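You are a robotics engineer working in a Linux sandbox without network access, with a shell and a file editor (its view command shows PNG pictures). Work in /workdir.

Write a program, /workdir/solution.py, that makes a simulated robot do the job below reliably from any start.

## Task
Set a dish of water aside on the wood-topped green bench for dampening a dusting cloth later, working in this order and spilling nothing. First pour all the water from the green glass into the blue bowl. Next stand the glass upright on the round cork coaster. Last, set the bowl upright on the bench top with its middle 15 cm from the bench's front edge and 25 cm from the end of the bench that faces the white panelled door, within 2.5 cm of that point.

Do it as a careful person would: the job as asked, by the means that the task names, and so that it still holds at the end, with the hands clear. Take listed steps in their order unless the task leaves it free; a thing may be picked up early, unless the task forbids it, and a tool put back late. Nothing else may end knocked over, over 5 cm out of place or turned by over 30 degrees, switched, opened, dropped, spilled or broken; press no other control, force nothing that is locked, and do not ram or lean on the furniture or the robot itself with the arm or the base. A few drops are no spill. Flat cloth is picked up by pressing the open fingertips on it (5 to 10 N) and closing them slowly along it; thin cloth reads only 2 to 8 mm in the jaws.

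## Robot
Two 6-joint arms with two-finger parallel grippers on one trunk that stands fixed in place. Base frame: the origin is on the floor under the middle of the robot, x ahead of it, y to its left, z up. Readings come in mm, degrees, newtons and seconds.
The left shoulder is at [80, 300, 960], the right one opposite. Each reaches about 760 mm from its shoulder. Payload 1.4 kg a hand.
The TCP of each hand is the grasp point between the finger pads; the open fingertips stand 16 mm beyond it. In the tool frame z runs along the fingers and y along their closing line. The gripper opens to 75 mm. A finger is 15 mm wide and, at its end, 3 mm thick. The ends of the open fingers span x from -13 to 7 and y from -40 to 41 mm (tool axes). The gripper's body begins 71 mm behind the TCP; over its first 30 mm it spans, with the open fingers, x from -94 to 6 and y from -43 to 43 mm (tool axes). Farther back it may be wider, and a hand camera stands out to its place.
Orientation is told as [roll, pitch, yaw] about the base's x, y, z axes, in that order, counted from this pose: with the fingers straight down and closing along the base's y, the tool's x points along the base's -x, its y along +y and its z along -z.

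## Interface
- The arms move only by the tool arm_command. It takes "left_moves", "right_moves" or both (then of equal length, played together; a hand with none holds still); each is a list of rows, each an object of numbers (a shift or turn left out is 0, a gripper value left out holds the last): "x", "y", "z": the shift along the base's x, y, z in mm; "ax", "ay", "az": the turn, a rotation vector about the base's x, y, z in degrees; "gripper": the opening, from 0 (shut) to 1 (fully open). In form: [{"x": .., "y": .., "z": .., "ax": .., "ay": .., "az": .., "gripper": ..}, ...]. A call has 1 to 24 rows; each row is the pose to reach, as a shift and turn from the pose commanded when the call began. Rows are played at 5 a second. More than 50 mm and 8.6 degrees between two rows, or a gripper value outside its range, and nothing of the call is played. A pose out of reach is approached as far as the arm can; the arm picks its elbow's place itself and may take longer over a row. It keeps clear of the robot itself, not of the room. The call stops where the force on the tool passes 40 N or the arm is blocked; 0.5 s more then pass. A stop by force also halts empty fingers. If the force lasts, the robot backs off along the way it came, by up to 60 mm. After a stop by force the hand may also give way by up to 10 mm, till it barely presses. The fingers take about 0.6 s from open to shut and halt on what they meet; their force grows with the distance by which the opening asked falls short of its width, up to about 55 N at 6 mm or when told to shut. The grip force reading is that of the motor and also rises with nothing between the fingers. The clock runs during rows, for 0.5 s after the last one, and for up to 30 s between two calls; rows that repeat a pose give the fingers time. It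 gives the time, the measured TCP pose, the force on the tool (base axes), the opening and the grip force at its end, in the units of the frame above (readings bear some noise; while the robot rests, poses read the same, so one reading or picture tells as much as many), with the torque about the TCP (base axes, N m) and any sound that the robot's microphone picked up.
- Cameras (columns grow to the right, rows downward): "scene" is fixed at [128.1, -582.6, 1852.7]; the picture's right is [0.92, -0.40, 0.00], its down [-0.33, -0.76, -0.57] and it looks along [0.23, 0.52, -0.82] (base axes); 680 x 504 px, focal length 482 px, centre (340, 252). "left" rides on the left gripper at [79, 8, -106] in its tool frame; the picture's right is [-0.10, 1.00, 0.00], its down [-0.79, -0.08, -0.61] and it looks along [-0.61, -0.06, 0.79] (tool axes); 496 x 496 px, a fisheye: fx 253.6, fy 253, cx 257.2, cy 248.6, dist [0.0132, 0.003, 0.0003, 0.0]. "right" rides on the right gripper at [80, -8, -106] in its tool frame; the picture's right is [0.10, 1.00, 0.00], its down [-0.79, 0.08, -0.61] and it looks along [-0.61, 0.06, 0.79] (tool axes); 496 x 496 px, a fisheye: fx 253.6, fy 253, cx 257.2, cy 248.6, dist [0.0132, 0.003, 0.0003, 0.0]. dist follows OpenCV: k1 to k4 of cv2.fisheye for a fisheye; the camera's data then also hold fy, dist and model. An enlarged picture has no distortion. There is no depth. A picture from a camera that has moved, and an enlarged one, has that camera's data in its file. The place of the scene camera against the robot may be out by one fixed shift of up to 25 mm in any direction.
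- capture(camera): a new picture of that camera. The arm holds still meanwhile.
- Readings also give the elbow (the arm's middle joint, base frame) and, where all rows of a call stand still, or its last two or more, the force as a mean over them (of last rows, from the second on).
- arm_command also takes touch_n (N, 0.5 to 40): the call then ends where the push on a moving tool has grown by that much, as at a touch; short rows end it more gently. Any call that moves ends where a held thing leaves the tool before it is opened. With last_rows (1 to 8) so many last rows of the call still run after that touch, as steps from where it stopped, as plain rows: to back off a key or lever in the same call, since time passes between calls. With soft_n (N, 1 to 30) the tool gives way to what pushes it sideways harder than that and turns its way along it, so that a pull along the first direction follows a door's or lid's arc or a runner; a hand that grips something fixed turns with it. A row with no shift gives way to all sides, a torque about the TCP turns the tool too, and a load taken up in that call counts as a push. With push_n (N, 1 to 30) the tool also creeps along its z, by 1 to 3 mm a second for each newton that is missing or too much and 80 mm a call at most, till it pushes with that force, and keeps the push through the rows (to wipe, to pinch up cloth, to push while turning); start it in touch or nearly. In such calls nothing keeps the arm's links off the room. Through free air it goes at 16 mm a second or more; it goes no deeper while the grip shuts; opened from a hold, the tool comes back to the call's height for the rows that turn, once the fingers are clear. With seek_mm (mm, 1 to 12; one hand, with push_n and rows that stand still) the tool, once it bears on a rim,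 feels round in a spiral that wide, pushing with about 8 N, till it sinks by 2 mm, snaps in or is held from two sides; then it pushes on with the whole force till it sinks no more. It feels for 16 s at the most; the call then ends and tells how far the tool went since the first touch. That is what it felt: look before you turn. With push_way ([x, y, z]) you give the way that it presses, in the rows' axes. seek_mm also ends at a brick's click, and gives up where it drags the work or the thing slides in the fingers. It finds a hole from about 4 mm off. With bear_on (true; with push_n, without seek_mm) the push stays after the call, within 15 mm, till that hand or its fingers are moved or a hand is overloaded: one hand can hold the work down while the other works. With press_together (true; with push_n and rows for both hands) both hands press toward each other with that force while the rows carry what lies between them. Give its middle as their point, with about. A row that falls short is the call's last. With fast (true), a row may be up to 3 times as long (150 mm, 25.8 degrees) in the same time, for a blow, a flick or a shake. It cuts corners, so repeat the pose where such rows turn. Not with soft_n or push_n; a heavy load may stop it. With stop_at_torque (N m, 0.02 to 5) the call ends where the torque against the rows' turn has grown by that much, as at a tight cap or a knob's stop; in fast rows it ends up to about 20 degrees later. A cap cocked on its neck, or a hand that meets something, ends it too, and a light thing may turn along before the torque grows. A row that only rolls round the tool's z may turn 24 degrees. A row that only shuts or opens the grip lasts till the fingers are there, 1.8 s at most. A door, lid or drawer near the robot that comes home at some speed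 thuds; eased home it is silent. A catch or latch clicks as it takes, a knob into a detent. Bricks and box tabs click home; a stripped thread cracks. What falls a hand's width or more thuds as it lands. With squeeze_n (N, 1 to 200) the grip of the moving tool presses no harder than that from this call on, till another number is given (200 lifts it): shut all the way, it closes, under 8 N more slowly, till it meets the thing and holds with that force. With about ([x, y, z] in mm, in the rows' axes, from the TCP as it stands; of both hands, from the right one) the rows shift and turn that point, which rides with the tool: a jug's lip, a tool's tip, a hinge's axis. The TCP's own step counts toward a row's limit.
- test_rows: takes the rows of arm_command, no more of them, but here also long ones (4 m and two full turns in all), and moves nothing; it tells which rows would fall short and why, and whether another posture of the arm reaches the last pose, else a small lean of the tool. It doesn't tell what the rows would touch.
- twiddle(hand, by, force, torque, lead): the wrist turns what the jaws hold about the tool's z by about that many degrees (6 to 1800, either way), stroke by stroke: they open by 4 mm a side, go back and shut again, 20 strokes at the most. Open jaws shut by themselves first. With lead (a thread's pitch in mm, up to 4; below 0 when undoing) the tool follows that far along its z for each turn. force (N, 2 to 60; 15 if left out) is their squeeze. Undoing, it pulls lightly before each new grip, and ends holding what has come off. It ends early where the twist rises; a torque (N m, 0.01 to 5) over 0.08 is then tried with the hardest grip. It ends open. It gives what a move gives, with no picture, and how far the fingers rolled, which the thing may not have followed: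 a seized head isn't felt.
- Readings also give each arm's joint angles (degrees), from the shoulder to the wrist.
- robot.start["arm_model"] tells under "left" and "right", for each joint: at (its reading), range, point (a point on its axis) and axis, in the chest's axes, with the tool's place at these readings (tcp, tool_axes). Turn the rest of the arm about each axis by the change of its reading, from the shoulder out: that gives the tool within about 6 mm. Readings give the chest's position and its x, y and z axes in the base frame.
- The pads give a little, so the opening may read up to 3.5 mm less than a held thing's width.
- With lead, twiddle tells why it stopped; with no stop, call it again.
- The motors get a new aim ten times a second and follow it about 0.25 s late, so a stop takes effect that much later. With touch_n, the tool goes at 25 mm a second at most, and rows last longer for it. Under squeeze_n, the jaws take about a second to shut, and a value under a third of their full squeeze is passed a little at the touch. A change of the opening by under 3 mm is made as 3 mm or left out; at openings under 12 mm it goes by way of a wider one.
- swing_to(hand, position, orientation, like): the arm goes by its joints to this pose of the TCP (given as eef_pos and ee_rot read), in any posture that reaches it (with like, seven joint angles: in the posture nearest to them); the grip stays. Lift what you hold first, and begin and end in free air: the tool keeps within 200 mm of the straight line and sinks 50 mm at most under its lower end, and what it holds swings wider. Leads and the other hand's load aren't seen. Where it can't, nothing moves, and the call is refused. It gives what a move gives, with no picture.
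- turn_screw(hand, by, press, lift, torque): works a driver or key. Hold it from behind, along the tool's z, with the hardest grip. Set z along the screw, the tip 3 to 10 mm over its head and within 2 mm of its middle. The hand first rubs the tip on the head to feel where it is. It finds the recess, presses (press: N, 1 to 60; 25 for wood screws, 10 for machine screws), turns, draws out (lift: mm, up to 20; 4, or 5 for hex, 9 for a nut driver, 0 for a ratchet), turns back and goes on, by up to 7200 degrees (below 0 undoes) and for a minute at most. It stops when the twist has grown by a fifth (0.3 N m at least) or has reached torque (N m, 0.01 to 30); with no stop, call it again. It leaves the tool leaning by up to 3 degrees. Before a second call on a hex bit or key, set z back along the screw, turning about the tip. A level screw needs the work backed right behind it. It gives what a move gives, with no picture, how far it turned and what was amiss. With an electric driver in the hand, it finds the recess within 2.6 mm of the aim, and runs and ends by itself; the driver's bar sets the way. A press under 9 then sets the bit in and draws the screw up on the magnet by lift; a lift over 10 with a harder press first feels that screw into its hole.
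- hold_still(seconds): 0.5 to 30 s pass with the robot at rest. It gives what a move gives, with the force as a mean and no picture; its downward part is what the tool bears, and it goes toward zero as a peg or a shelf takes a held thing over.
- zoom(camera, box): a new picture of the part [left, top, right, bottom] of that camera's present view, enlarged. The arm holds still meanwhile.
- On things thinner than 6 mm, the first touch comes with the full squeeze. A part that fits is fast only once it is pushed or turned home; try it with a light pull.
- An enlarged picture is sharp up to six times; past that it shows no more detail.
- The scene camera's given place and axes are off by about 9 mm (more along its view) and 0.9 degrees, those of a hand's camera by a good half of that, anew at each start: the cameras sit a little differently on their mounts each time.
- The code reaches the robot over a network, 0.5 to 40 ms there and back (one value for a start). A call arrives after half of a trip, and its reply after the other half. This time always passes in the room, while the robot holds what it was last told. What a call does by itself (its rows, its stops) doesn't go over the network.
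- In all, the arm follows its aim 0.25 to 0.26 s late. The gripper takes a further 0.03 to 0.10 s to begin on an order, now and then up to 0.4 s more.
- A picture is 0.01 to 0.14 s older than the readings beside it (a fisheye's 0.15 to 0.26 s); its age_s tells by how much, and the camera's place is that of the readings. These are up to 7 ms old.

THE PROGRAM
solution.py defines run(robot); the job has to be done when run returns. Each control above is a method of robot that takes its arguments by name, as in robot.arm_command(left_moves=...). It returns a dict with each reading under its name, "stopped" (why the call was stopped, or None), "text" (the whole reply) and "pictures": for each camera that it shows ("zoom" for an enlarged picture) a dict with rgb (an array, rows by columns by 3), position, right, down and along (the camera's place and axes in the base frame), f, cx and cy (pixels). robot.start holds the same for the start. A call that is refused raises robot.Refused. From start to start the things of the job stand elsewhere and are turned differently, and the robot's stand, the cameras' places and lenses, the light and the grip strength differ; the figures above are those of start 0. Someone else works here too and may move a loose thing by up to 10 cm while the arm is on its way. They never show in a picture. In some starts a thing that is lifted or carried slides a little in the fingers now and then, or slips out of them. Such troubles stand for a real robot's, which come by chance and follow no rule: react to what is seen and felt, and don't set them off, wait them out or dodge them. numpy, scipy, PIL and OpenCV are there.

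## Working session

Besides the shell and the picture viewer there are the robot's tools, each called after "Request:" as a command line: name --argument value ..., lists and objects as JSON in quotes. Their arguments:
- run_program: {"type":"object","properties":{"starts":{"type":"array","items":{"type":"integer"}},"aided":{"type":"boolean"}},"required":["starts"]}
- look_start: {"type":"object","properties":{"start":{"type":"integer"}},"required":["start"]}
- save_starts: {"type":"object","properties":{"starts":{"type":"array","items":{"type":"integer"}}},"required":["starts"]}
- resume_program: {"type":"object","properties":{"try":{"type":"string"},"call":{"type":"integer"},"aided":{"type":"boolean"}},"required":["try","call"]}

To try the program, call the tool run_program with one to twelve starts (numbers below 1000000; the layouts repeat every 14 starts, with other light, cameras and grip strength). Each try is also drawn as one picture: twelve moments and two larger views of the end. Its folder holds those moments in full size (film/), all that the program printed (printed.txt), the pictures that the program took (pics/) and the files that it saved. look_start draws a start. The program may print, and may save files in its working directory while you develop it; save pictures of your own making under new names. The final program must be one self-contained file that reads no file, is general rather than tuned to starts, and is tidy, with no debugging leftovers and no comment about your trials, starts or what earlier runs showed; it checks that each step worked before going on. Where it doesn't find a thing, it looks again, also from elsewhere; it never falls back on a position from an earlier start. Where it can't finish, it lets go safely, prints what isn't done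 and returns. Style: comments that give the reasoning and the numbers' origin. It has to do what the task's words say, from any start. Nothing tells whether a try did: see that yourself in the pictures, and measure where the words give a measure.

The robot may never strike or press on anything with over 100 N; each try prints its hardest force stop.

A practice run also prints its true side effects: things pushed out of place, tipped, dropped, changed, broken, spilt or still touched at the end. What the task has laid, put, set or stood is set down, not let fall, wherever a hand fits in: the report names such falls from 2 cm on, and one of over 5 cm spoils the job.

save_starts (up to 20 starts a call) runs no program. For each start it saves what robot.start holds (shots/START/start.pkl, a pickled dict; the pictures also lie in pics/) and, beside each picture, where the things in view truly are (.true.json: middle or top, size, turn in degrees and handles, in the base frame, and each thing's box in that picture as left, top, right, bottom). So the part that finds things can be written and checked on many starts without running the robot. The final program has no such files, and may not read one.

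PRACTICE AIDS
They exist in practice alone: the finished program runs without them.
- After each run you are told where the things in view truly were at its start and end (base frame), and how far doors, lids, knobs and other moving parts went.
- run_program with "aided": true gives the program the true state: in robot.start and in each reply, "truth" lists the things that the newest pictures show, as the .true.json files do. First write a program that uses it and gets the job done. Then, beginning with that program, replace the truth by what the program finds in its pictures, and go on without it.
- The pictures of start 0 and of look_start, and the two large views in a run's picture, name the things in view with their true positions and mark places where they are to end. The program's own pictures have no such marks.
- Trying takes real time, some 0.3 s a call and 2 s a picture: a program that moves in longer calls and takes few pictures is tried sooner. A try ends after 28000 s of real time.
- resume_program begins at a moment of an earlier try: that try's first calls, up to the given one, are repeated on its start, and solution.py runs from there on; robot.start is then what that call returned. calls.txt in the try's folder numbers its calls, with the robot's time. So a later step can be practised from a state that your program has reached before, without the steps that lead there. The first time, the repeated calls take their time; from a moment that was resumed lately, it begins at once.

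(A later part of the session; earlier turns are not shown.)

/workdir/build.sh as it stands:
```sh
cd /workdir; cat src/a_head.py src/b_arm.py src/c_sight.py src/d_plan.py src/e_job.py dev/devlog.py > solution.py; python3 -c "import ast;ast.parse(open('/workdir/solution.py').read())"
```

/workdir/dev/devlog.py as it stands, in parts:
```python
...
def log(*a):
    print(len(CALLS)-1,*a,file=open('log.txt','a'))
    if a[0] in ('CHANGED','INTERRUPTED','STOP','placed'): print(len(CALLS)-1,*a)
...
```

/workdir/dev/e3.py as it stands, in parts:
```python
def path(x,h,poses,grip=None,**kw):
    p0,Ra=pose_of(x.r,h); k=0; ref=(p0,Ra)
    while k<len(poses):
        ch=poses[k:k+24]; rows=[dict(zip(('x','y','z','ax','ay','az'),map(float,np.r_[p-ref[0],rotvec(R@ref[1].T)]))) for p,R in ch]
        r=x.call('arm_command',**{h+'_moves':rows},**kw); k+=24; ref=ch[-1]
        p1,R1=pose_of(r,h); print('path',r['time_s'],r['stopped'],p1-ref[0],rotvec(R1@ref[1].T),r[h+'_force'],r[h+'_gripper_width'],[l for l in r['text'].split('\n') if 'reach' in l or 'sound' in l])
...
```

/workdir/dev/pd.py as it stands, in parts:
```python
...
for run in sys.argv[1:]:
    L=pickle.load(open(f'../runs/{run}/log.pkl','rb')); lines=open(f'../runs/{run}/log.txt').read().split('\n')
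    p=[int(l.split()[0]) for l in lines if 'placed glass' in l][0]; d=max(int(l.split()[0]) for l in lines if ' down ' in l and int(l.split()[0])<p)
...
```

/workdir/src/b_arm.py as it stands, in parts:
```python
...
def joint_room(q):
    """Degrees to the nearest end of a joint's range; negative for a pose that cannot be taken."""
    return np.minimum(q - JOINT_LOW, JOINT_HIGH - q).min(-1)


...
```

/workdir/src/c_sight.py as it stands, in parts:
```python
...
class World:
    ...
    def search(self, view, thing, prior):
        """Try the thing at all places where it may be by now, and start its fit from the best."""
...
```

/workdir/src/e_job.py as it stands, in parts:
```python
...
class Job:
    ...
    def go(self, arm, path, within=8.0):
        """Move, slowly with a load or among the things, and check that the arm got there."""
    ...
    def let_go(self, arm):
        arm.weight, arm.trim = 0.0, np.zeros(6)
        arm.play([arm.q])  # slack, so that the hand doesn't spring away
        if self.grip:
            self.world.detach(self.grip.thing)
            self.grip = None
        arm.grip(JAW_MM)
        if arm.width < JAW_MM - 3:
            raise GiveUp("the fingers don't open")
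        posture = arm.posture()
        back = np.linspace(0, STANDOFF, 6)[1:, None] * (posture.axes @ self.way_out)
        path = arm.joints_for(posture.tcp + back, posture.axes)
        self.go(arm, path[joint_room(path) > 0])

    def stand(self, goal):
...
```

View /workdir/tmp/a.png

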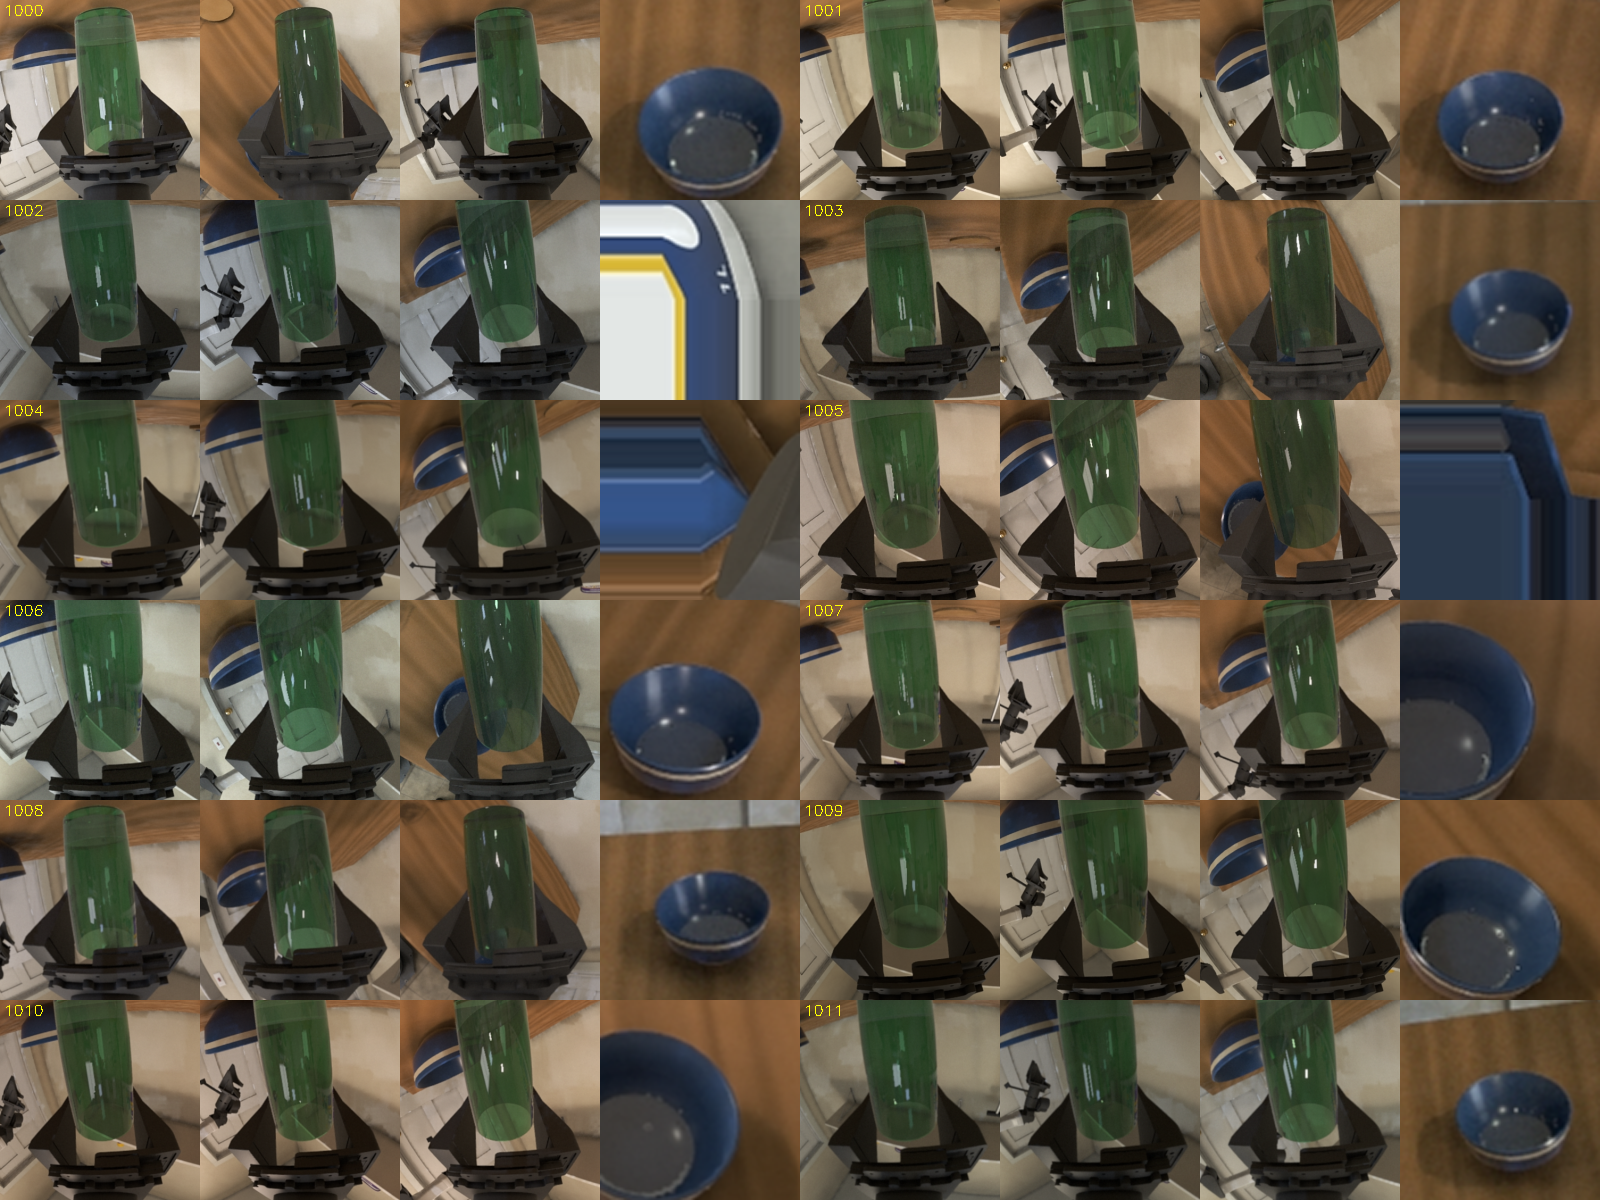

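```bash
cd /workdir && cat runs/029_start1006/pics/006_right.json | head -c 600; echo; cat > dev/wv.py <<'E'
"""montage: for each run, the glass in the hand before, at and after the pour, and the bowl at the end"""
import sys,glob,json,cv2,numpy as np
TOP={0:(617,380),1:(767,380),2:(617,430),3:(667,430),4:(767,280),5:(617,380),6:(617,380),7:(617,380),8:(617,480),9:(667,480),10:(667,430),11:(767,380),12:(767,380),13:(617,380)}
rows=[]
J=lambda p:json.load(open(p[:-3]+'json'))
def key(j,*names): return np.array([j[k] for k in j if any(n in k for n in names)][0],float)
for d in sys.argv[1:]:
    L=sorted(glob.glob(d+'/pics/*_left.png'))
    roll=[abs(key(J(p),'right')[2]) for p in L]; k=int(np.argmax(roll))
    ims=[cv2.resize(cv2.imread(L[i])[0:400,60:460],(200,200),interpolation=cv2.INTER_AREA) for i in (k-2,k,k+1)]
    p=sorted(glob.glob(d+'/pics/*_scene.png'))[-1]; j=J(p); t=TOP[int(d.split('start')[-1])%14]
    v=np.array([t[0]-137,t[1]-610,940.])-key(j,'position'); v=np.array([key(j,n)@v for n in ('right','down','along')])
    x,y=j['cx']+j['f']*v[0]/v[2],j['cy']+j['f']*v[1]/v[2]; w=int(220*j['f']/v[2])
    ims.append(cv2.resize(cv2.getRectSubPix(cv2.imread(p),(w,w),(float(x),float(y))),(200,200),interpolation=cv2.INTER_CUBIC))
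    r=np.hstack(ims); cv2.putText(r,d.split('start')[-1],(3,15),0,.5,(0,255,255),1); rows.append(r)
rows+=[np.zeros_like(rows[0])]*(len(rows)%2)
cv2.imwrite('/workdir/tmp/a.png',np.vstack([np.hstack(rows[k:k+2]) for k in range(0,len(rows),2)]))
E
python3 dev/wv.py runs/029_*
```

```text
{"position": [277.7, -319.3, 1175.7], "right": [-0.4604, 0.8837, -0.0833], "down": [-0.1165, 0.0329, 0.9926], "along": [0.88, 0.4667, 0.0878], "f": 253.6, "cx": 257.2, "cy": 248.6, "fy": 253.0, "dist": [0.0132, 0.003, 0.0003, 0.0], "model": "fisheye", "age_s": 0.249}
```

View /workdir/tmp/a.png

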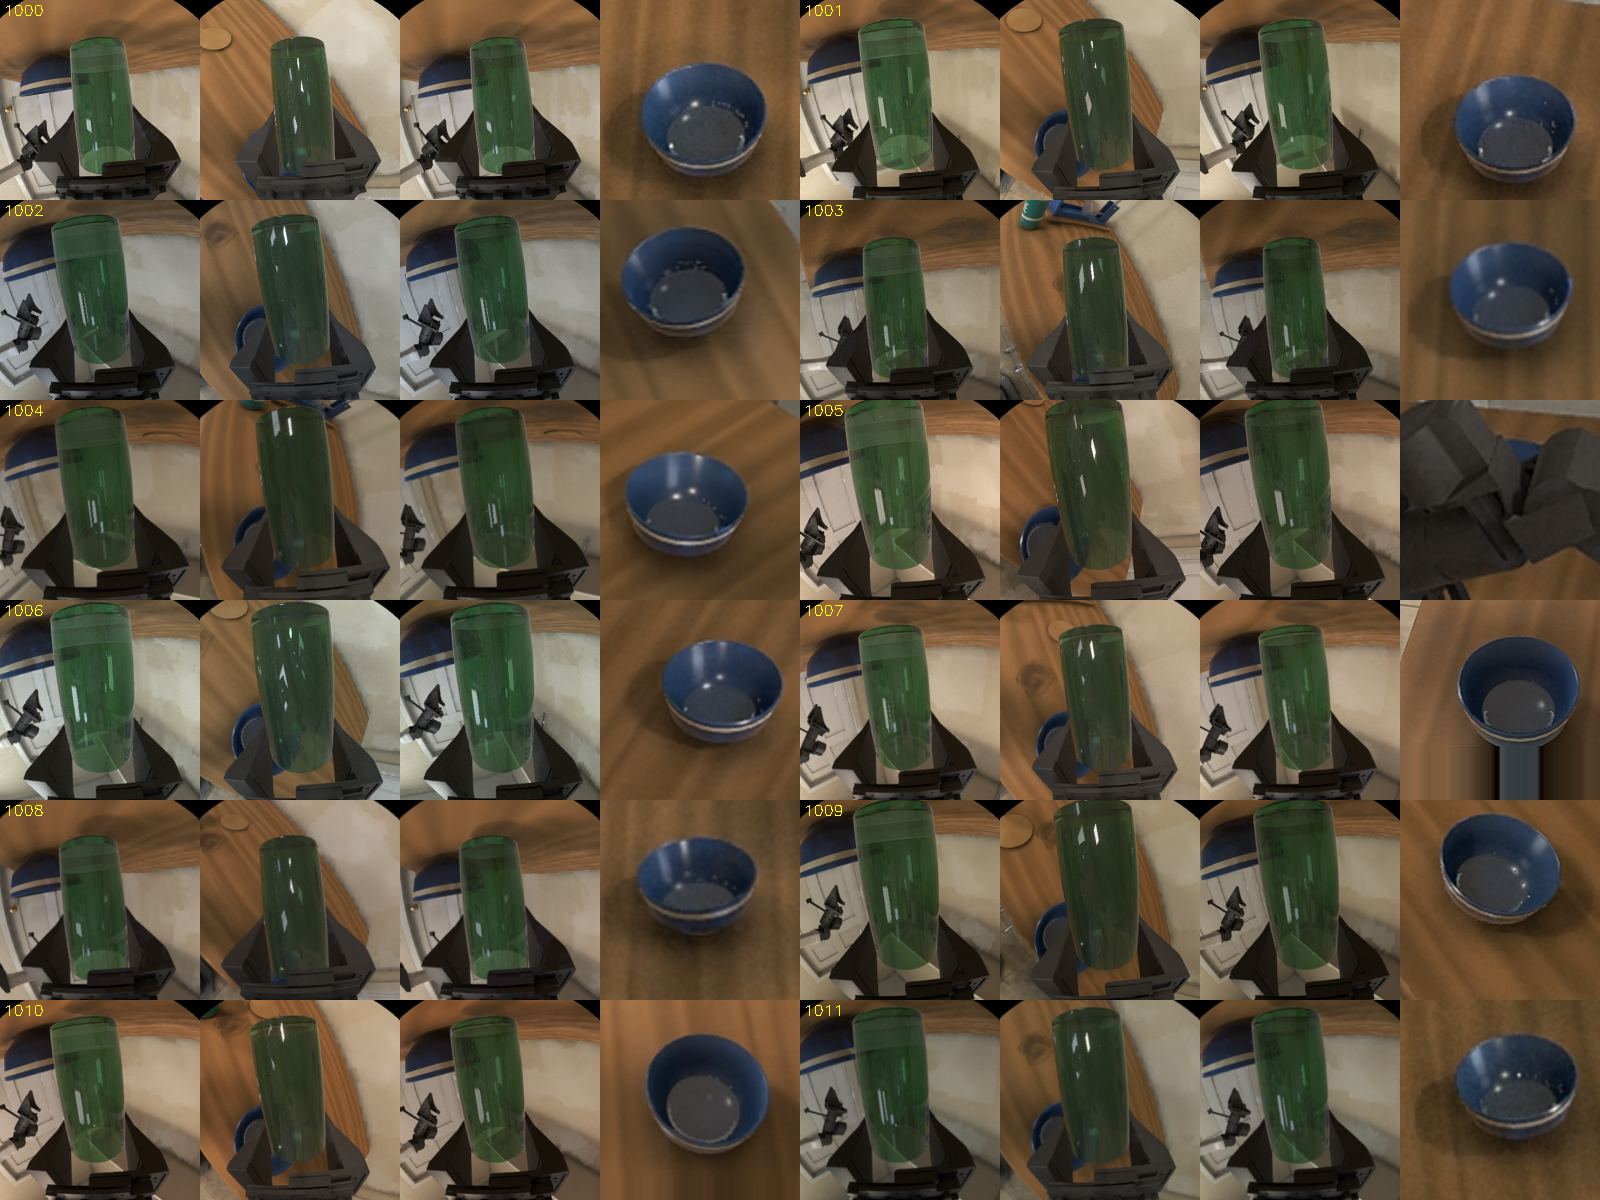

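```bash
cd /workdir && python3 - <<'E'
p='src/e_job.py'; s=open(p).read()
a='''        self.go(arm, path[joint_room(path) > 0])
'''
b='''        self.go(arm, np.vstack([arm.q, path[joint_room(path) > 0]]))
'''
assert s.count(a)==1
open(p,'w').write(s.replace(a,b))
E
sh build.sh; cat > dev/sum.py <<'E'
"""events and margins of dev runs: sum.py RUN..."""
import sys,re,pickle,numpy as np
np.set_printoptions(precision=1,suppress=True)
for d in sys.argv[1:]:
    L=open(d+'/log.txt').read().split('\n')
    ev=[re.sub(r'; the commanded.*','',l)[:70] for l in L if re.match(r'\d+ (CHANGED|INTERRUPTED)',l)]
    pl=[l.split('placed ')[1] for l in L if ' placed ' in l]
    po=[re.search(r'poured ([\d.]+) (\[.*?\])',l).groups() for l in L if ' poured ' in l]
    tk=[' '.join(l.split()[2:6]) for l in L if ' take ' in l]
    print(d.split('/')[-1],'L%d'%(int(d.split('start')[-1])%14),[(a[:5],b) for a,b in po],pl,len(tk),ev)
E
```

```text
(no output)
```

Request:
run_program --starts '[300,301,302,303,304,305,306,307,308,309,310,311]' --aided true

```text
start 300: the program ran to its end; ended at 210 s after 123 calls; force stops 0; side effects: none; picture: runs/030_start300/film.png
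truly, at the start (base frame, mm): water glass middle [443.0, 70.0, 965.0], turned 89.0 degrees; stoneware bowl middle [474.0, -108.0, 931.0], turned -42.0 degrees; cork coaster middle [579.0, 219.0, 903.0], turned 41.0 degrees; empty can middle [388.0, 390.0, 961.0], turned -110.0 degrees
truly, at the end (base frame, mm): water glass middle [581.0, 219.0, 971.0], turned 100.0 degrees; stoneware bowl middle [477.0, -226.0, 931.0], turned -60.0 degrees; cork coaster middle [579.0, 219.0, 903.0], turned 41.0 degrees; utility bench top top [617.0, 380.0, 900.0], turned -90.0 degrees; empty can middle [388.0, 390.0, 961.0], turned -110.0 degrees; can press ram middle [724.0, 550.0, 957.0], slid to -0.0 (shut -1.0, open 107.0)
truly, parts that move: can press ram slides from -1 (shut) to 107 (open) mm: -0 at the start, -0 to -0 on the way, -0 at the end
82 placed glass [ 2.4 -1.1  0. ]
123 placed bowl [-0.8  1.9  0. ]
Done: the water is in the bowl, the glass on the coaster and the bowl at its place.
cpu 72 pictures 61

start 301: the program ran to its end; ended at 222 s after 118 calls; force stops 0; side effects: none; picture: runs/030_start301/film.png
truly, at the start (base frame, mm): water glass middle [439.0, 242.0, 965.0], turned 105.0 degrees; stoneware bowl middle [446.0, -119.0, 931.0], turned 142.0 degrees; cork coaster middle [611.0, 170.0, 903.0], turned 161.0 degrees; utility bench top top [617.0, 380.0, 900.0], turned -90.0 degrees; empty can middle [450.0, 444.0, 961.0], turned -110.0 degrees
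truly, at the end (base frame, mm): water glass middle [614.0, 168.0, 971.0], turned 83.0 degrees; stoneware bowl middle [481.0, -226.0, 931.0], turned 121.0 degrees; cork coaster middle [611.0, 170.0, 903.0], turned 160.0 degrees; utility bench top top [617.0, 380.0, 900.0], turned -90.0 degrees; empty can middle [450.0, 444.0, 961.0], turned -110.0 degrees
truly, parts that move: can press ram slides from -1 (shut) to 107 (open) mm: -0 at the start, -0 to -0 on the way, -0 at the end
80 placed glass [ 3.3 -2.2  0. ]
118 placed bowl [4.  1.2 0. ]
Done: the water is in the bowl, the glass on the coaster and the bowl at its place.
cpu 83 pictures 61

start 302: the program ran to its end; ended at 251 s after 145 calls; force stops 0; side effects: none; picture: runs/030_start302/film.png
truly, at the start (base frame, mm): water glass middle [501.0, 396.0, 965.0], turned -165.0 degrees; stoneware bowl middle [480.0, 46.0, 931.0], turned 12.0 degrees; cork coaster middle [626.0, 533.0, 903.0], turned -54.0 degrees; utility bench top top [617.0, 480.0, 900.0], turned -90.0 degrees; empty can middle [450.0, 560.0, 961.0], turned -110.0 degrees; pecan middle [431.0, 865.0, 913.0], turned -99.0 degrees; closet door middle [349.0, -884.0, 999.0], turned to 0.0 degrees (shut 0.0, open 100.0); pecan middle [468.0, 861.0, 913.0], turned -90.0 degrees
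truly, at the end (base frame, mm): water glass middle [627.0, 536.0, 971.0], turned -134.0 degrees; stoneware bowl middle [477.0, -128.0, 931.0], turned -6.0 degrees; cork coaster middle [626.0, 533.0, 903.0], turned -54.0 degrees; utility bench top top [617.0, 480.0, 900.0], turned -90.0 degrees; empty can middle [450.0, 560.0, 961.0], turned -110.0 degrees; can press ram middle [724.0, 650.0, 957.0], slid to -0.0 (shut -1.0, open 107.0); can press lever middle [820.0, 650.0, 1246.0], turned to -0.0 degrees (shut 0.0, open 80.0); pecan middle [468.0, 861.0, 913.0], turned -90.0 degrees; pecan middle [506.0, 863.0, 913.0], turned -95.0 degrees; pecan middle [431.0, 865.0, 913.0], turned -99.0 degrees; pecan middle [535.0, 865.0, 913.0], turned -94.0 degrees
truly, parts that move: closet door turns from 0 (shut) to 100 (open) degrees: 0 at the start, 0 to 0 on the way, 0 at the end; can press ram slides from -1 (shut) to 107 (open) mm: -0 at the start, -0 to -0 on the way, -0 at the end; can press lever turns from 0 (shut) to 80 (open) degrees: -0 at the start, -0 to -0 on the way, -0 at the end
95 placed glass [1.8 0.1 0. ]
145 placed bowl [ 1.3 -0.8  0. ]
Done: the water is in the bowl, the glass on the coaster and the bowl at its place.
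cpu 91 pictures 73

start 303: the program ran to its end; ended at 233 s after 135 calls; force stops 0; side effects: none; picture: runs/030_start303/film.png
truly, at the start (base frame, mm): water glass middle [510.0, 307.0, 965.0], turned -42.0 degrees; stoneware bowl middle [454.0, 151.0, 931.0], turned 165.0 degrees; cork coaster middle [698.0, 429.0, 903.0], turned 149.0 degrees; utility bench top top [667.0, 480.0, 900.0], turned -90.0 degrees; empty can middle [500.0, 568.0, 961.0], turned -110.0 degrees
truly, at the end (base frame, mm): water glass middle [703.0, 430.0, 971.0], turned -21.0 degrees; stoneware bowl middle [528.0, -128.0, 931.0], turned 124.0 degrees; cork coaster middle [698.0, 429.0, 903.0], turned 149.0 degrees; utility bench top top [667.0, 480.0, 900.0], turned -90.0 degrees; empty can middle [500.0, 568.0, 961.0], turned -110.0 degrees
truly, parts that move: can press ram slides from -1 (shut) to 107 (open) mm: -0 at the start, -0 to -0 on the way, -0 at the end; can press lever turns from 0 (shut) to 80 (open) degrees: -0 at the start, -0 to -0 on the way, -0 at the end
77 placed glass [ 5.6 -0.   0. ]
135 placed bowl [0.  0.4 0. ]
Done: the water is in the bowl, the glass on the coaster and the bowl at its place.
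cpu 77 pictures 67

start 304: the program ran to its end; ended at 236 s after 133 calls; force stops 0; side effects: none; picture: runs/030_start304/film.png
truly, at the start (base frame, mm): water glass middle [430.0, 264.0, 965.0], turned 75.0 degrees; stoneware bowl middle [496.0, 111.0, 931.0], turned -127.0 degrees; cork coaster middle [726.0, 269.0, 903.0], turned -142.0 degrees; utility bench top top [667.0, 430.0, 900.0], turned -90.0 degrees; empty can middle [500.0, 493.0, 961.0], turned -110.0 degrees; utility bench nut cupboard door middle [389.0, 429.0, 475.0], turned to 0.0 degrees (shut 0.0, open 100.0)
truly, at the end (base frame, mm): water glass middle [734.0, 267.0, 971.0], turned 83.0 degrees; stoneware bowl middle [528.0, -180.0, 931.0], turned -159.0 degrees; cork coaster middle [726.0, 269.0, 903.0], turned -142.0 degrees; utility bench top top [667.0, 430.0, 900.0], turned -90.0 degrees; empty can middle [500.0, 493.0, 961.0], turned -110.0 degrees
truly, parts that move: utility bench nut cupboard door turns from 0 (shut) to 100 (open) degrees: 0 at the start, 0 to 0 on the way, 0 at the end; can press ram slides from -1 (shut) to 107 (open) mm: -0 at the start, -0 to -0 on the way, -0 at the end; can press lever turns from 0 (shut) to 80 (open) degrees: -0 at the start, -0 to -0 on the way, -0 at the end
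77 placed glass [10.  -2.4  0. ]
133 placed bowl [ 1.3 -0.6  0. ]
Done: the water is in the bowl, the glass on the coaster and the bowl at its place.
cpu 78 pictures 65

start 305: the program ran to its end; ended at 232 s after 133 calls; force stops 0; side effects: none; picture: runs/030_start305/film.png
truly, at the start (base frame, mm): water glass middle [676.0, 105.0, 965.0], turned -14.0 degrees; stoneware bowl middle [540.0, -113.0, 931.0], turned 93.0 degrees; cork coaster middle [808.0, 206.0, 903.0], turned 40.0 degrees; utility bench top top [767.0, 380.0, 900.0], turned -90.0 degrees; empty can middle [600.0, 307.0, 961.0], turned -110.0 degrees; utility bench nut cupboard door middle [489.0, 379.0, 475.0], turned to 0.0 degrees (shut 0.0, open 100.0); utility bench cleaning cupboard door middle [489.0, -180.0, 475.0], turned to 0.0 degrees (shut 0.0, open 100.0)
truly, at the end (base frame, mm): water glass middle [811.0, 205.0, 971.0], turned 0.0 degrees; stoneware bowl middle [630.0, -226.0, 931.0], turned 60.0 degrees; cork coaster middle [808.0, 206.0, 903.0], turned 40.0 degrees; utility bench top top [767.0, 380.0, 900.0], turned -90.0 degrees; empty can middle [600.0, 307.0, 961.0], turned -110.0 degrees
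truly, parts that move: utility bench nut cupboard door turns from 0 (shut) to 100 (open) degrees: 0 at the start, 0 to 0 on the way, 0 at the end; utility bench cleaning cupboard door turns from 0 (shut) to 100 (open) degrees: 0 at the start, 0 to 0 on the way, 0 at the end; can press ram slides from -1 (shut) to 107 (open) mm: -0 at the start, -0 to -0 on the way, -0 at the end; can press lever turns from 0 (shut) to 80 (open) degrees: -0 at the start, -0 to -0 on the way, -0 at the end
60 CHANGED the glass has slid in the fingers
88 placed glass [ 3.1 -1.5  0. ]
133 placed bowl [1.7 1.5 0. ]
Done: the water is in the bowl, the glass on the coaster and the bowl at its place.
cpu 72 pictures 65

start 306: the program ran to its end; ended at 244 s after 141 calls; force stops 0; side effects: none; picture: runs/030_start306/film.png
truly, at the start (base frame, mm): water glass middle [512.0, 271.0, 965.0], turned -87.0 degrees; stoneware bowl middle [613.0, -19.0, 931.0], turned 44.0 degrees; cork coaster middle [784.0, 256.0, 903.0], turned -26.0 degrees; utility bench top top [767.0, 380.0, 900.0], turned -90.0 degrees; empty can middle [600.0, 485.0, 961.0], turned -110.0 degrees; utility bench cleaning cupboard door middle [489.0, -180.0, 475.0], turned to 0.0 degrees (shut 0.0, open 100.0)
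truly, at the end (base frame, mm): water glass middle [784.0, 257.0, 971.0], turned -97.0 degrees; stoneware bowl middle [632.0, -230.0, 931.0], turned 20.0 degrees; cork coaster middle [784.0, 256.0, 903.0], turned -26.0 degrees; utility bench top top [767.0, 380.0, 900.0], turned -90.0 degrees; empty can middle [600.0, 485.0, 961.0], turned -110.0 degrees; can press ram middle [874.0, 550.0, 957.0], slid to -0.0 (shut -1.0, open 107.0); can press lever middle [970.0, 550.0, 1246.0], turned to -0.0 degrees (shut 0.0, open 80.0)
truly, parts that move: utility bench cleaning cupboard door turns from 0 (shut) to 100 (open) degrees: 0 at the start, 0 to 0 on the way, 0 at the end; can press ram slides from -1 (shut) to 107 (open) mm: -0 at the start, -0 to -0 on the way, -0 at the end; can press lever turns from 0 (shut) to 80 (open) degrees: -0 at the start, -0 to -0 on the way, -0 at the end
90 placed glass [ 1.2 -0.7  0. ]
141 placed bowl [ 3.3 -0.8  0. ]
Done: the water is in the bowl, the glass on the coaster and the bowl at its place.
cpu 79 pictures 69

start 307: the program ran to its end; ended at 305 s after 189 calls; force stops 0; side effects: none; picture: runs/030_start307/film.png
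truly, at the start (base frame, mm): water glass middle [388.0, 299.0, 965.0], turned 165.0 degrees; stoneware bowl middle [483.0, 55.0, 931.0], turned 102.0 degrees; cork coaster middle [630.0, 332.0, 903.0], turned 109.0 degrees; utility bench top top [617.0, 380.0, 900.0], turned -90.0 degrees; empty can middle [450.0, 530.0, 961.0], turned -110.0 degrees; pecan middle [431.0, 765.0, 913.0], turned -99.0 degrees; pecan middle [468.0, 761.0, 913.0], turned -90.0 degrees; pecan middle [506.0, 763.0, 913.0], turned -95.0 degrees; pecan middle [431.0, 822.0, 913.0], turned -92.0 degrees; pecan middle [535.0, 765.0, 913.0], turned -94.0 degrees; pecan middle [473.0, 821.0, 913.0], turned -82.0 degrees
truly, at the end (base frame, mm): water glass middle [633.0, 332.0, 971.0], turned 137.0 degrees; stoneware bowl middle [479.0, -229.0, 931.0], turned 70.0 degrees; cork coaster middle [630.0, 332.0, 903.0], turned 109.0 degrees; utility bench top top [617.0, 380.0, 900.0], turned -90.0 degrees; empty can middle [450.0, 530.0, 961.0], turned -110.0 degrees; can press ram middle [724.0, 550.0, 957.0], slid to -0.0 (shut -1.0, open 107.0); pecan middle [431.0, 765.0, 913.0], turned -99.0 degrees; pecan middle [468.0, 761.0, 913.0], turned -90.0 degrees
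truly, parts that move: can press ram slides from -1 (shut) to 107 (open) mm: -0 at the start, -0 to -0 on the way, -0 at the end; can press lever turns from 0 (shut) to 80 (open) degrees: -0 at the start, -0 to -0 on the way, -0 at the end
44 INTERRUPTED the glass has slid too far in the fingers
74 INTERRUPTED the glass has slid too far in the fingers
136 placed glass [ 3.7 -0.7  0. ]
189 placed bowl [1.7 0.2 0. ]
Done: the water is in the bowl, the glass on the coaster and the bowl at its place.
cpu 107 pictures 93

start 308: the program ran to its end; ended at 283 s after 164 calls; force stops 0; side effects: none; picture: runs/030_start308/film.png
truly, at the start (base frame, mm): water glass middle [541.0, 76.0, 965.0], turned -130.0 degrees; stoneware bowl middle [403.0, -113.0, 931.0], turned -110.0 degrees; cork coaster middle [613.0, 265.0, 903.0], turned 46.0 degrees; utility bench top top [617.0, 380.0, 900.0], turned -90.0 degrees; empty can middle [450.0, 311.0, 961.0], turned -110.0 degrees
truly, at the end (base frame, mm): water glass middle [616.0, 265.0, 971.0], turned -79.0 degrees; stoneware bowl middle [478.0, -229.0, 931.0], turned -118.0 degrees; cork coaster middle [613.0, 265.0, 903.0], turned 46.0 degrees; utility bench top top [617.0, 380.0, 900.0], turned -90.0 degrees; empty can middle [450.0, 311.0, 961.0], turned -110.0 degrees; can press ram middle [724.0, 550.0, 957.0], slid to -0.0 (shut -1.0, open 107.0); can press lever middle [820.0, 550.0, 1246.0], turned to -0.0 degrees (shut 0.0, open 80.0)
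truly, parts that move: can press ram slides from -1 (shut) to 107 (open) mm: -0 at the start, -0 to -0 on the way, -0 at the end; can press lever turns from 0 (shut) to 80 (open) degrees: -0 at the start, -0 to -0 on the way, -0 at the end
84 placed glass [ 3.2 -1.2  0. ]
117 INTERRUPTED the bowl has slid too far in the fingers
164 placed bowl [ 1.9 -0.5  0. ]
Done: the water is in the bowl, the glass on the coaster and the bowl at its place.
cpu 94 pictures 82

start 309: the program ran to its end; ended at 234 s after 128 calls; force stops 0; side effects: none; picture: runs/030_start309/film.png
truly, at the start (base frame, mm): water glass middle [691.0, 61.0, 965.0], turned -132.0 degrees; stoneware bowl middle [543.0, -2.0, 931.0], turned 98.0 degrees; cork coaster middle [559.0, 257.0, 903.0], turned -109.0 degrees; empty can middle [542.0, 390.0, 961.0], turned -110.0 degrees; utility bench nut cupboard door middle [489.0, 379.0, 475.0], turned to 0.0 degrees (shut 0.0, open 100.0); utility bench cleaning cupboard door middle [489.0, -180.0, 475.0], turned to 0.0 degrees (shut 0.0, open 100.0)
truly, at the end (base frame, mm): water glass middle [558.0, 256.0, 971.0], turned -99.0 degrees; stoneware bowl middle [627.0, -228.0, 931.0], turned 60.0 degrees; cork coaster middle [559.0, 257.0, 903.0], turned -109.0 degrees; utility bench top top [767.0, 380.0, 900.0], turned -90.0 degrees; empty can middle [542.0, 390.0, 961.0], turned -110.0 degrees
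truly, parts that move: utility bench nut cupboard door turns from 0 (shut) to 100 (open) degrees: 0 at the start, 0 to 0 on the way, 0 at the end; utility bench cleaning cupboard door turns from 0 (shut) to 100 (open) degrees: 0 at the start, 0 to 0 on the way, 0 at the end; can press ram slides from -1 (shut) to 107 (open) mm: -0 at the start, -0 to -0 on the way, -0 at the end
81 placed glass [-1.2 -1.   0. ]
128 placed bowl [-0.4  0.7  0. ]
Done: the water is in the bowl, the glass on the coaster and the bowl at its place.
cpu 77 pictures 63

start 310: the program ran to its end; ended at 232 s after 134 calls; force stops 0; side effects: none; picture: runs/030_start310/film.png
truly, at the start (base frame, mm): water glass middle [377.0, 123.0, 965.0], turned -107.0 degrees; stoneware bowl middle [445.0, -15.0, 931.0], turned 158.0 degrees; cork coaster middle [614.0, 307.0, 903.0], turned 180.0 degrees; utility bench top top [617.0, 430.0, 900.0], turned -90.0 degrees; empty can middle [450.0, 330.0, 961.0], turned -110.0 degrees
truly, at the end (base frame, mm): water glass middle [615.0, 309.0, 971.0], turned -56.0 degrees; stoneware bowl middle [476.0, -177.0, 931.0], turned 139.0 degrees; cork coaster middle [614.0, 307.0, 903.0], turned 180.0 degrees; utility bench top top [617.0, 430.0, 900.0], turned -90.0 degrees; empty can middle [450.0, 330.0, 961.0], turned -110.0 degrees; can press ram middle [724.0, 600.0, 957.0], slid to -0.0 (shut -1.0, open 107.0); can press lever middle [820.0, 600.0, 1246.0], turned to -0.0 degrees (shut 0.0, open 80.0)
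truly, parts that move: can press ram slides from -1 (shut) to 107 (open) mm: -0 at the start, -0 to -0 on the way, -0 at the end; can press lever turns from 0 (shut) to 80 (open) degrees: -0 at the start, -0 to -0 on the way, -0 at the end
83 placed glass [1.7 0.1 0. ]
134 placed bowl [-0.1  0.7  0. ]
Done: the water is in the bowl, the glass on the coaster and the bowl at its place.
cpu 80 pictures 65

start 311: the program ran to its end; ended at 257 s after 145 calls; force stops 0; side effects: none; picture: runs/030_start311/film.png
truly, at the start (base frame, mm): water glass middle [466.0, 451.0, 965.0], turned -56.0 degrees; stoneware bowl middle [499.0, 61.0, 931.0], turned 59.0 degrees; cork coaster middle [749.0, 375.0, 903.0], turned 114.0 degrees; utility bench top top [667.0, 430.0, 900.0], turned -90.0 degrees; empty can middle [500.0, 575.0, 961.0], turned -110.0 degrees; pecan middle [481.0, 815.0, 913.0], turned -99.0 degrees; pecan middle [518.0, 811.0, 913.0], turned -90.0 degrees; pecan middle [481.0, 872.0, 913.0], turned -92.0 degrees; pecan middle [556.0, 813.0, 913.0], turned -95.0 degrees; pecan middle [523.0, 871.0, 913.0], turned -82.0 degrees; pecan middle [585.0, 815.0, 913.0], turned -94.0 degrees; pecan tray middle [540.0, 870.0, 909.0], turned -90.0 degrees; pecan middle [487.0, 924.0, 913.0], turned -90.0 degrees; pecan middle [556.0, 872.0, 913.0], turned -99.0 degrees; pecan middle [520.0, 922.0, 913.0], turned -95.0 degrees; pecan middle [583.0, 868.0, 913.0], turned -90.0 degrees
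truly, at the end (base frame, mm): water glass middle [754.0, 375.0, 971.0], turned -76.0 degrees; stoneware bowl middle [529.0, -179.0, 931.0], turned 26.0 degrees; cork coaster middle [749.0, 375.0, 903.0], turned 114.0 degrees; utility bench top top [667.0, 430.0, 900.0], turned -90.0 degrees; empty can middle [500.0, 575.0, 961.0], turned -110.0 degrees; can press ram middle [774.0, 600.0, 957.0], slid to -0.0 (shut -1.0, open 107.0); can press lever middle [870.0, 600.0, 1246.0], turned to -0.0 degrees (shut 0.0, open 80.0)
truly, parts that move: can press ram slides from -1 (shut) to 107 (open) mm: -0 at the start, -0 to -0 on the way, -0 at the end; can press lever turns from 0 (shut) to 80 (open) degrees: -0 at the start, -0 to -0 on the way, -0 at the end
100 placed glass [ 6.  -1.3  0. ]
142 placed bowl [1.7 0.5 0. ]
Done: the water is in the bowl, the glass on the coaster and the bowl at its place.
cpu 87 pictures 75
```

```bash
cd /workdir && python3 dev/sum.py runs/030_*; grep -E "look|shut|lift|INTERR|CHANG|take|pour|down|upright|72|112" runs/030_start307/log.txt | sed -n '8,60p' | sed -E 's/ bow[+!-].*//' | cut -c1-160; echo; sed -n '/ pour /,/stand/p' runs/030_start305/log.txt | sed -E 's/ can[+!-].*//' | cut -c1-200
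```

```text
030_start300 L6 [('111.9', '[ 9.8 15.3 98.4]')] ['glass [ 2.4 -1.1  0. ]', 'bowl [-0.8  1.9  0. ]'] 2 []
030_start301 L7 [('110.6', '[  5.9  14.5 116.2]')] ['glass [ 3.3 -2.2  0. ]', 'bowl [4.  1.2 0. ]'] 2 []
030_start302 L8 [('110.4', '[  1.1  18.3 117.8]')] ['glass [1.8 0.1 0. ]', 'bowl [ 1.3 -0.8  0. ]'] 2 []
030_start303 L9 [('112.3', '[  3.3  17.5 105.9]')] ['glass [ 5.6 -0.   0. ]', 'bowl [0.  0.4 0. ]'] 2 []
030_start304 L10 [('109.5', '[ -3.7  15.6 106.1]')] ['glass [10.  -2.4  0. ]', 'bowl [ 1.3 -0.6  0. ]'] 2 []
030_start305 L11 [('109.7', '[  6.6  15.1 117.8]')] ['glass [ 3.1 -1.5  0. ]', 'bowl [1.7 1.5 0. ]'] 2 ['60 CHANGED the glass has slid in the fingers']
030_start306 L12 [('112.9', '[  8.1  14.5 105. ]')] ['glass [ 1.2 -0.7  0. ]', 'bowl [ 3.3 -0.8  0. ]'] 2 []
030_start307 L13 [('111.2', '[  2.3  17.6 116.7]')] ['glass [ 3.7 -0.7  0. ]', 'bowl [1.7 0.2 0. ]'] 4 ['44 INTERRUPTED the glass has slid too far in the fingers', '74 INTERRUPTED the glass has slid too far in the fingers']
030_start308 L0 [('112.1', '[  9.8  15.1 107.5]')] ['glass [ 3.2 -1.2  0. ]', 'bowl [ 1.9 -0.5  0. ]'] 3 ['117 INTERRUPTED the bowl has slid too far in the fingers']
030_start309 L1 [('112.0', '[  1.9  18.5 118. ]')] ['glass [-1.2 -1.   0. ]', 'bowl [-0.4  0.7  0. ]'] 2 []
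030_start310 L2 [('111.6', '[  4.1  14.6 109.3]')] ['glass [1.7 0.1 0. ]', 'bowl [-0.1  0.7  0. ]'] 2 []
030_start311 L3 [('112.2', '[  2.1  17.5 110.2]')] ['glass [ 6.  -1.3  0. ]', 'bowl [1.7 0.5 0. ]'] 2 []
23 look ('scene', 'left')  gla+[-10.3 -6.2 -0. ]
26 look ('scene', 'left')  gla+[-10.1 -6.2 -0. ]
31 look ('left',)  gla+[-10.3 -6.2 -0. ]
34 look ('left',)  gla+[-10.  -6.2 -0. ]
35 shut 65.5
36 lift miss 3.5 -> 3.5 w 3.30 65.5
38 look ('left', 'scene')  gla+[-11.3 -5.3  1.6] H(h 92.1 dip 8.1 z 25.6 tilt 1.5)
38 pour -95.0 -50.0 20.0 1
44 look ('scene', 'left')  gla+[-8.8 -8.8 3.6] H(h 128.1 dip 2.1 z 4.8 tilt 3.3)
44 INTERRUPTED the glass has slid too far in the fingers
47 down [ 2.8 -0.8  2.1] 65.4
53 take left glass dip 10 spin -10 [-0. -0. -1.] 1
56 look ('scene', 'left')  gla+[-8.4 -7.7 -0. ]
60 look ('left',)  gla+[-8.4 -7.6 -0. ]
65 look ('left',)  gla+[-8.4 -7.6 -0. ]
66 shut 64.2
68 lift miss 5.2 -> 1.4 w 2.94 64.2
70 look ('left', 'scene')  gla+[-7.8 -6.6 1.7] H(h 90.8 dip 8.7 z 24.7 tilt 2.0)
70 pour -95.0 -50.0 10.0 1
72 go left miss 8.4 -> 8.0 w 1.89 width 65.8
74 look ('scene', 'left')  gla+[-10.  -6.7 -1.2] H(h 121.9 dip 7.1 z -0.2 tilt 0.9)
74 INTERRUPTED the glass has slid too far in the fingers
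77 down [ 1.6 -0.8 -0.4] 65.8
83 take left glass dip 22 spin -10 [-0. -0. -1.] 2
86 look ('scene', 'left')  gla+[-9.4 -6.9 -0. ]
89 look ('scene', 'left')  gla+[-9.4 -7. -0. ]
92 look ('left',)  gla+[-9.4 -6.9 -0. ]
95 look ('left',)  gla+[-9.4 -6.9 -0. ]
96 shut 64.0
98 lift miss 4.9 -> 1.6 w 3.18 64.0
100 look ('left', 'scene')  gla+[-10.5 -4.9  2.3] H(h 77.2 dip 20.7 z 24.3 tilt 1.4)
100 pour -95.0 -50.0 20.0 1
103 look ('scene', 'left')  gla+[-11.  -7.2  2.1] H(h 77.2 dip 20.2 z 23.1 tilt 0.4)
106 look ('scene', 'left')  gla+[-9.5 -6.6 1.6] H(h 77.5 dip 21.0 z 48.1 tilt 29.5)
107 72 2.9267825613103136  gla+[-10.4 -5.4  0.7] H(h 77.5 dip 21.0 z 117.7 tilt 72.0)
108 112 2.04029919313448  gla+[-10.5 -5.1  1. ] H(h 77.5 dip 21.0 z 198.4 tilt 112.0)
111 poured 111.20656656713125 [  2.3  17.6 116.7] w 2.6  gla+[-9. -6.1 -0.8] H(h 77.8 dip 21.6 z 195.7 tilt 111.2)
113 upright w 2.6
115 look ('scene', 'left')  gla+[-10.3 -5.3  1.1] H(h 77.5 dip 21.1 z 24.1 tilt 1.3)
118 look ('scene', 'left')  gla+[-10.6 -5.8  1.7] H(h 77.0 dip 20.5 z 26.7 tilt 0.4)
121 look ('scene', 'left')  gla+[-10.5 -5.2  1.6] H(h 76.9 dip 20.4 z 28.6 tilt 0.3)
124 look ('scene', 'left')  gla+[-10.4 -6.9  3.2] H(h 76.7 dip 21.2 z 30.2 tilt 0.5)
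129 down [2.  0.1 2.1] 63.9
136 look_at left  gla+[-10.2 -7.8 -0.5]
136 take right bowl dip 36 spin 60 [-0. -0. -1.] 2
139 look ('scene', 'right')  gla+[-10.4 -7.9 -0.5]
142 look ('scene', 'right')  gla+[-10.5 -7.8 -0.5]
145 look ('scene', 'right')  gla+[-10.5 -7.8 -0.5]
148 look ('scene', 'right')  gla+[-10.5 -7.8 -0.5]
151 look ('scene', 'right')  gla+[-10.6 -7.9 -0.5]
154 look ('scene', 'right')  gla+[-10.6 -7.8 -0.5]
159 look ('right',)  gla-[-10.6 -7.8 -0.5]
162 look ('right',)  gla-[-10.6 -7.8 -0.5]

41 pour -110.0 -50.0 20.0 1
42 go left miss 3.7 -> 3.7 w 3.30 width 65.3
44 look ('scene', 'left')  gla+[-3.2 -1.1 0.3] H(h 104.0 dip 2.6 z 17.3 tilt 0.5) bow+[-1.8 -0.5 -0. ]
45 go left miss 3.8 -> 3.8 w 3.30 width 65.3
47 look ('scene', 'left')  gla+[-3.8 -3.2 0.4] H(h 104.1 dip 2.9 z 19.4 tilt 0.5) bow+[-1.9 -0.5 -0. ]
50 look ('scene', 'left')  gla+[-4. -1.1 0.9] H(h 104.3 dip 4.4 z 47.2 tilt 29.3) bow+[-1.9 -0.4 -0. ]
51 72 6.804339391800865  gla+[-7.2 2.4 2.8] H(h 104.3 dip 4.4 z 120.2 tilt 71.5) bow+[-1.9 -0.4 -0. ]
52 112 3.624618868343461  gla+[-8.4 0.8 4.8] H(h 104.3 dip 4.4 z 200.1 tilt 111.9) bow+[-1.9 -0.4 -0. ]
55 poured 109.78066836172388 [  6.6  15.1 117.8] w 2.6  gla+[-4. -1.3 1. ] H(h 103.6 dip 7.7 z 194.0 tilt 109.8) bow+[-1.8 -0.8 -0. ]
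58 upright w 2.29429684747466
60 look ('scene', 'left')  gla+[-2. -1.4 0.8] H(h 102.4 dip 8.9 z 25.2 tilt 6.2) bow+[-1.8 -0.8 -0. ]
60 CHANGED the glass has slid in the fingers
60 stand glass spin 0.0 [-0.5 -0.  -0.9] [-6.   0.7 -0. ] 1
```

```bash
cd /workdir/dev && STILL=1 OMP_NUM_THREADS=1 timeout 570 python3 sim.py 10000 10100 2>&1 | cut -c1-330 > ../tmp/sim_rand.txt; grep -c ^ok ../tmp/sim_rand.txt; grep -v ^ok ../tmp/sim_rand.txt
```

```text
97
FAIL 10020 L10 can None looks 37 38s ['lg5 ', 'rb36'] {'right>bowl'} [['Done: the water is in the bowl, the glass on the coaster and the bowl at its place.'], [[605.0, 25.0], [454.0, -272.0], [654.0, 152.0], [500.0, 242.0], [667.0, 230.0]]]
```

```bash
cd /workdir/dev && STILL=1 V=1 OMP_NUM_THREADS=1 timeout 570 python3 sim.py 10020 10021 2>&1 | cut -c1-150 | head -20; python3 -c "
import pickle;s=pickle.load(open('/workdir/shots/10/start.pkl','rb'));print(s['left_eef_pos'],s['right_eef_pos'],s['right_ee_rot'])
for k in range(14):
    s=pickle.load(open(f'/workdir/shots/{k}/start.pkl','rb'));p=s['pictures']['scene'];print(k,s['left_eef_pos'],s['right_eef_pos'],[round(v) for v in p['position']],round(p['f']),p['rgb'].shape)"
```

```text
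go right miss 0.0 -> 0.0 w 0.00 width 75.0
go right miss 0.0 -> 0.0 w 0.00 width 75.0
go right miss 0.0 -> 0.0 w 0.00 width 75.0
look_at right 
go left miss 0.0 -> 0.0 w 0.00 width 75.0
go left miss 0.0 -> 0.0 w 0.00 width 75.0
look_at left 
go right miss 0.0 -> 0.0 w 0.00 width 75.0
look_at right 
go left miss 0.0 -> 0.0 w 0.00 width 75.0
look_at left 
take left glass dip 5 spin -30 [-0. -0. -1.] 2
go left miss 0.0 -> 0.0 w 0.00 width 75.0
look ('scene', 'left') 
go left miss 0.0 -> 0.0 w 0.00 width 75.0
look ('scene', 'left') 
go left miss 0.0 -> 0.0 w 0.00 width 75.0
look ('scene', 'left') 
go left miss 0.0 -> 0.0 w 0.00 width 75.0
look ('scene', 'left') 
[292.0, 377.7, 884.8] [307.0, -302.4, 884.2] [-0.4, -0.4, -0.1]
0 [305.6, 297.9, 1032.9] [237.6, -462.2, 1034.3] [128, -583, 1853] 482 (504, 680, 3)
1 [397.9, 300.6, 884.8] [396.3, -300.7, 884.3] [229, -657, 2036] 692 (504, 680, 3)
2 [306.2, 299.9, 1032.8] [236.8, -463.6, 1034.8] [213, -707, 1786] 692 (504, 680, 3)
3 [256.1, 590.1, 885.9] [306.2, -300.3, 884.5] [667, 956, 1628] 573 (504, 680, 3)
4 [398.6, 301.1, 885.8] [397.9, -298.2, 884.6] [155, 621, 1626] 521 (504, 680, 3)
5 [306.1, 298.3, 1033.1] [237.5, -461.7, 1034.5] [-38, -758, 2098] 645 (504, 680, 3)
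6 [308.7, 299.4, 1033.1] [237.1, -462.5, 1034.7] [457, -807, 1657] 692 (504, 680, 3)
7 [306.4, 298.5, 1033.4] [236.7, -462.6, 1034.5] [624, 526, 1714] 519 (504, 680, 3)
8 [199.9, 525.0, 1030.0] [240.8, -466.0, 1034.9] [468, 982, 1623] 504 (504, 680, 3)
9 [304.9, 298.2, 883.9] [305.2, -300.4, 884.1] [400, 942, 2086] 692 (504, 680, 3)
10 [292.0, 377.7, 884.8] [307.0, -302.4, 884.2] [594, 810, 1544] 572 (504, 680, 3)
11 [398.6, 300.9, 885.8] [397.0, -298.7, 884.0] [145, 574, 1598] 507 (504, 680, 3)
12 [307.2, 302.5, 885.8] [397.4, -297.6, 884.4] [624, 725, 1642] 549 (504, 680, 3)
13 [238.3, 461.4, 1034.2] [238.5, -463.0, 1034.9] [13, 446, 1846] 644 (504, 680, 3)
```

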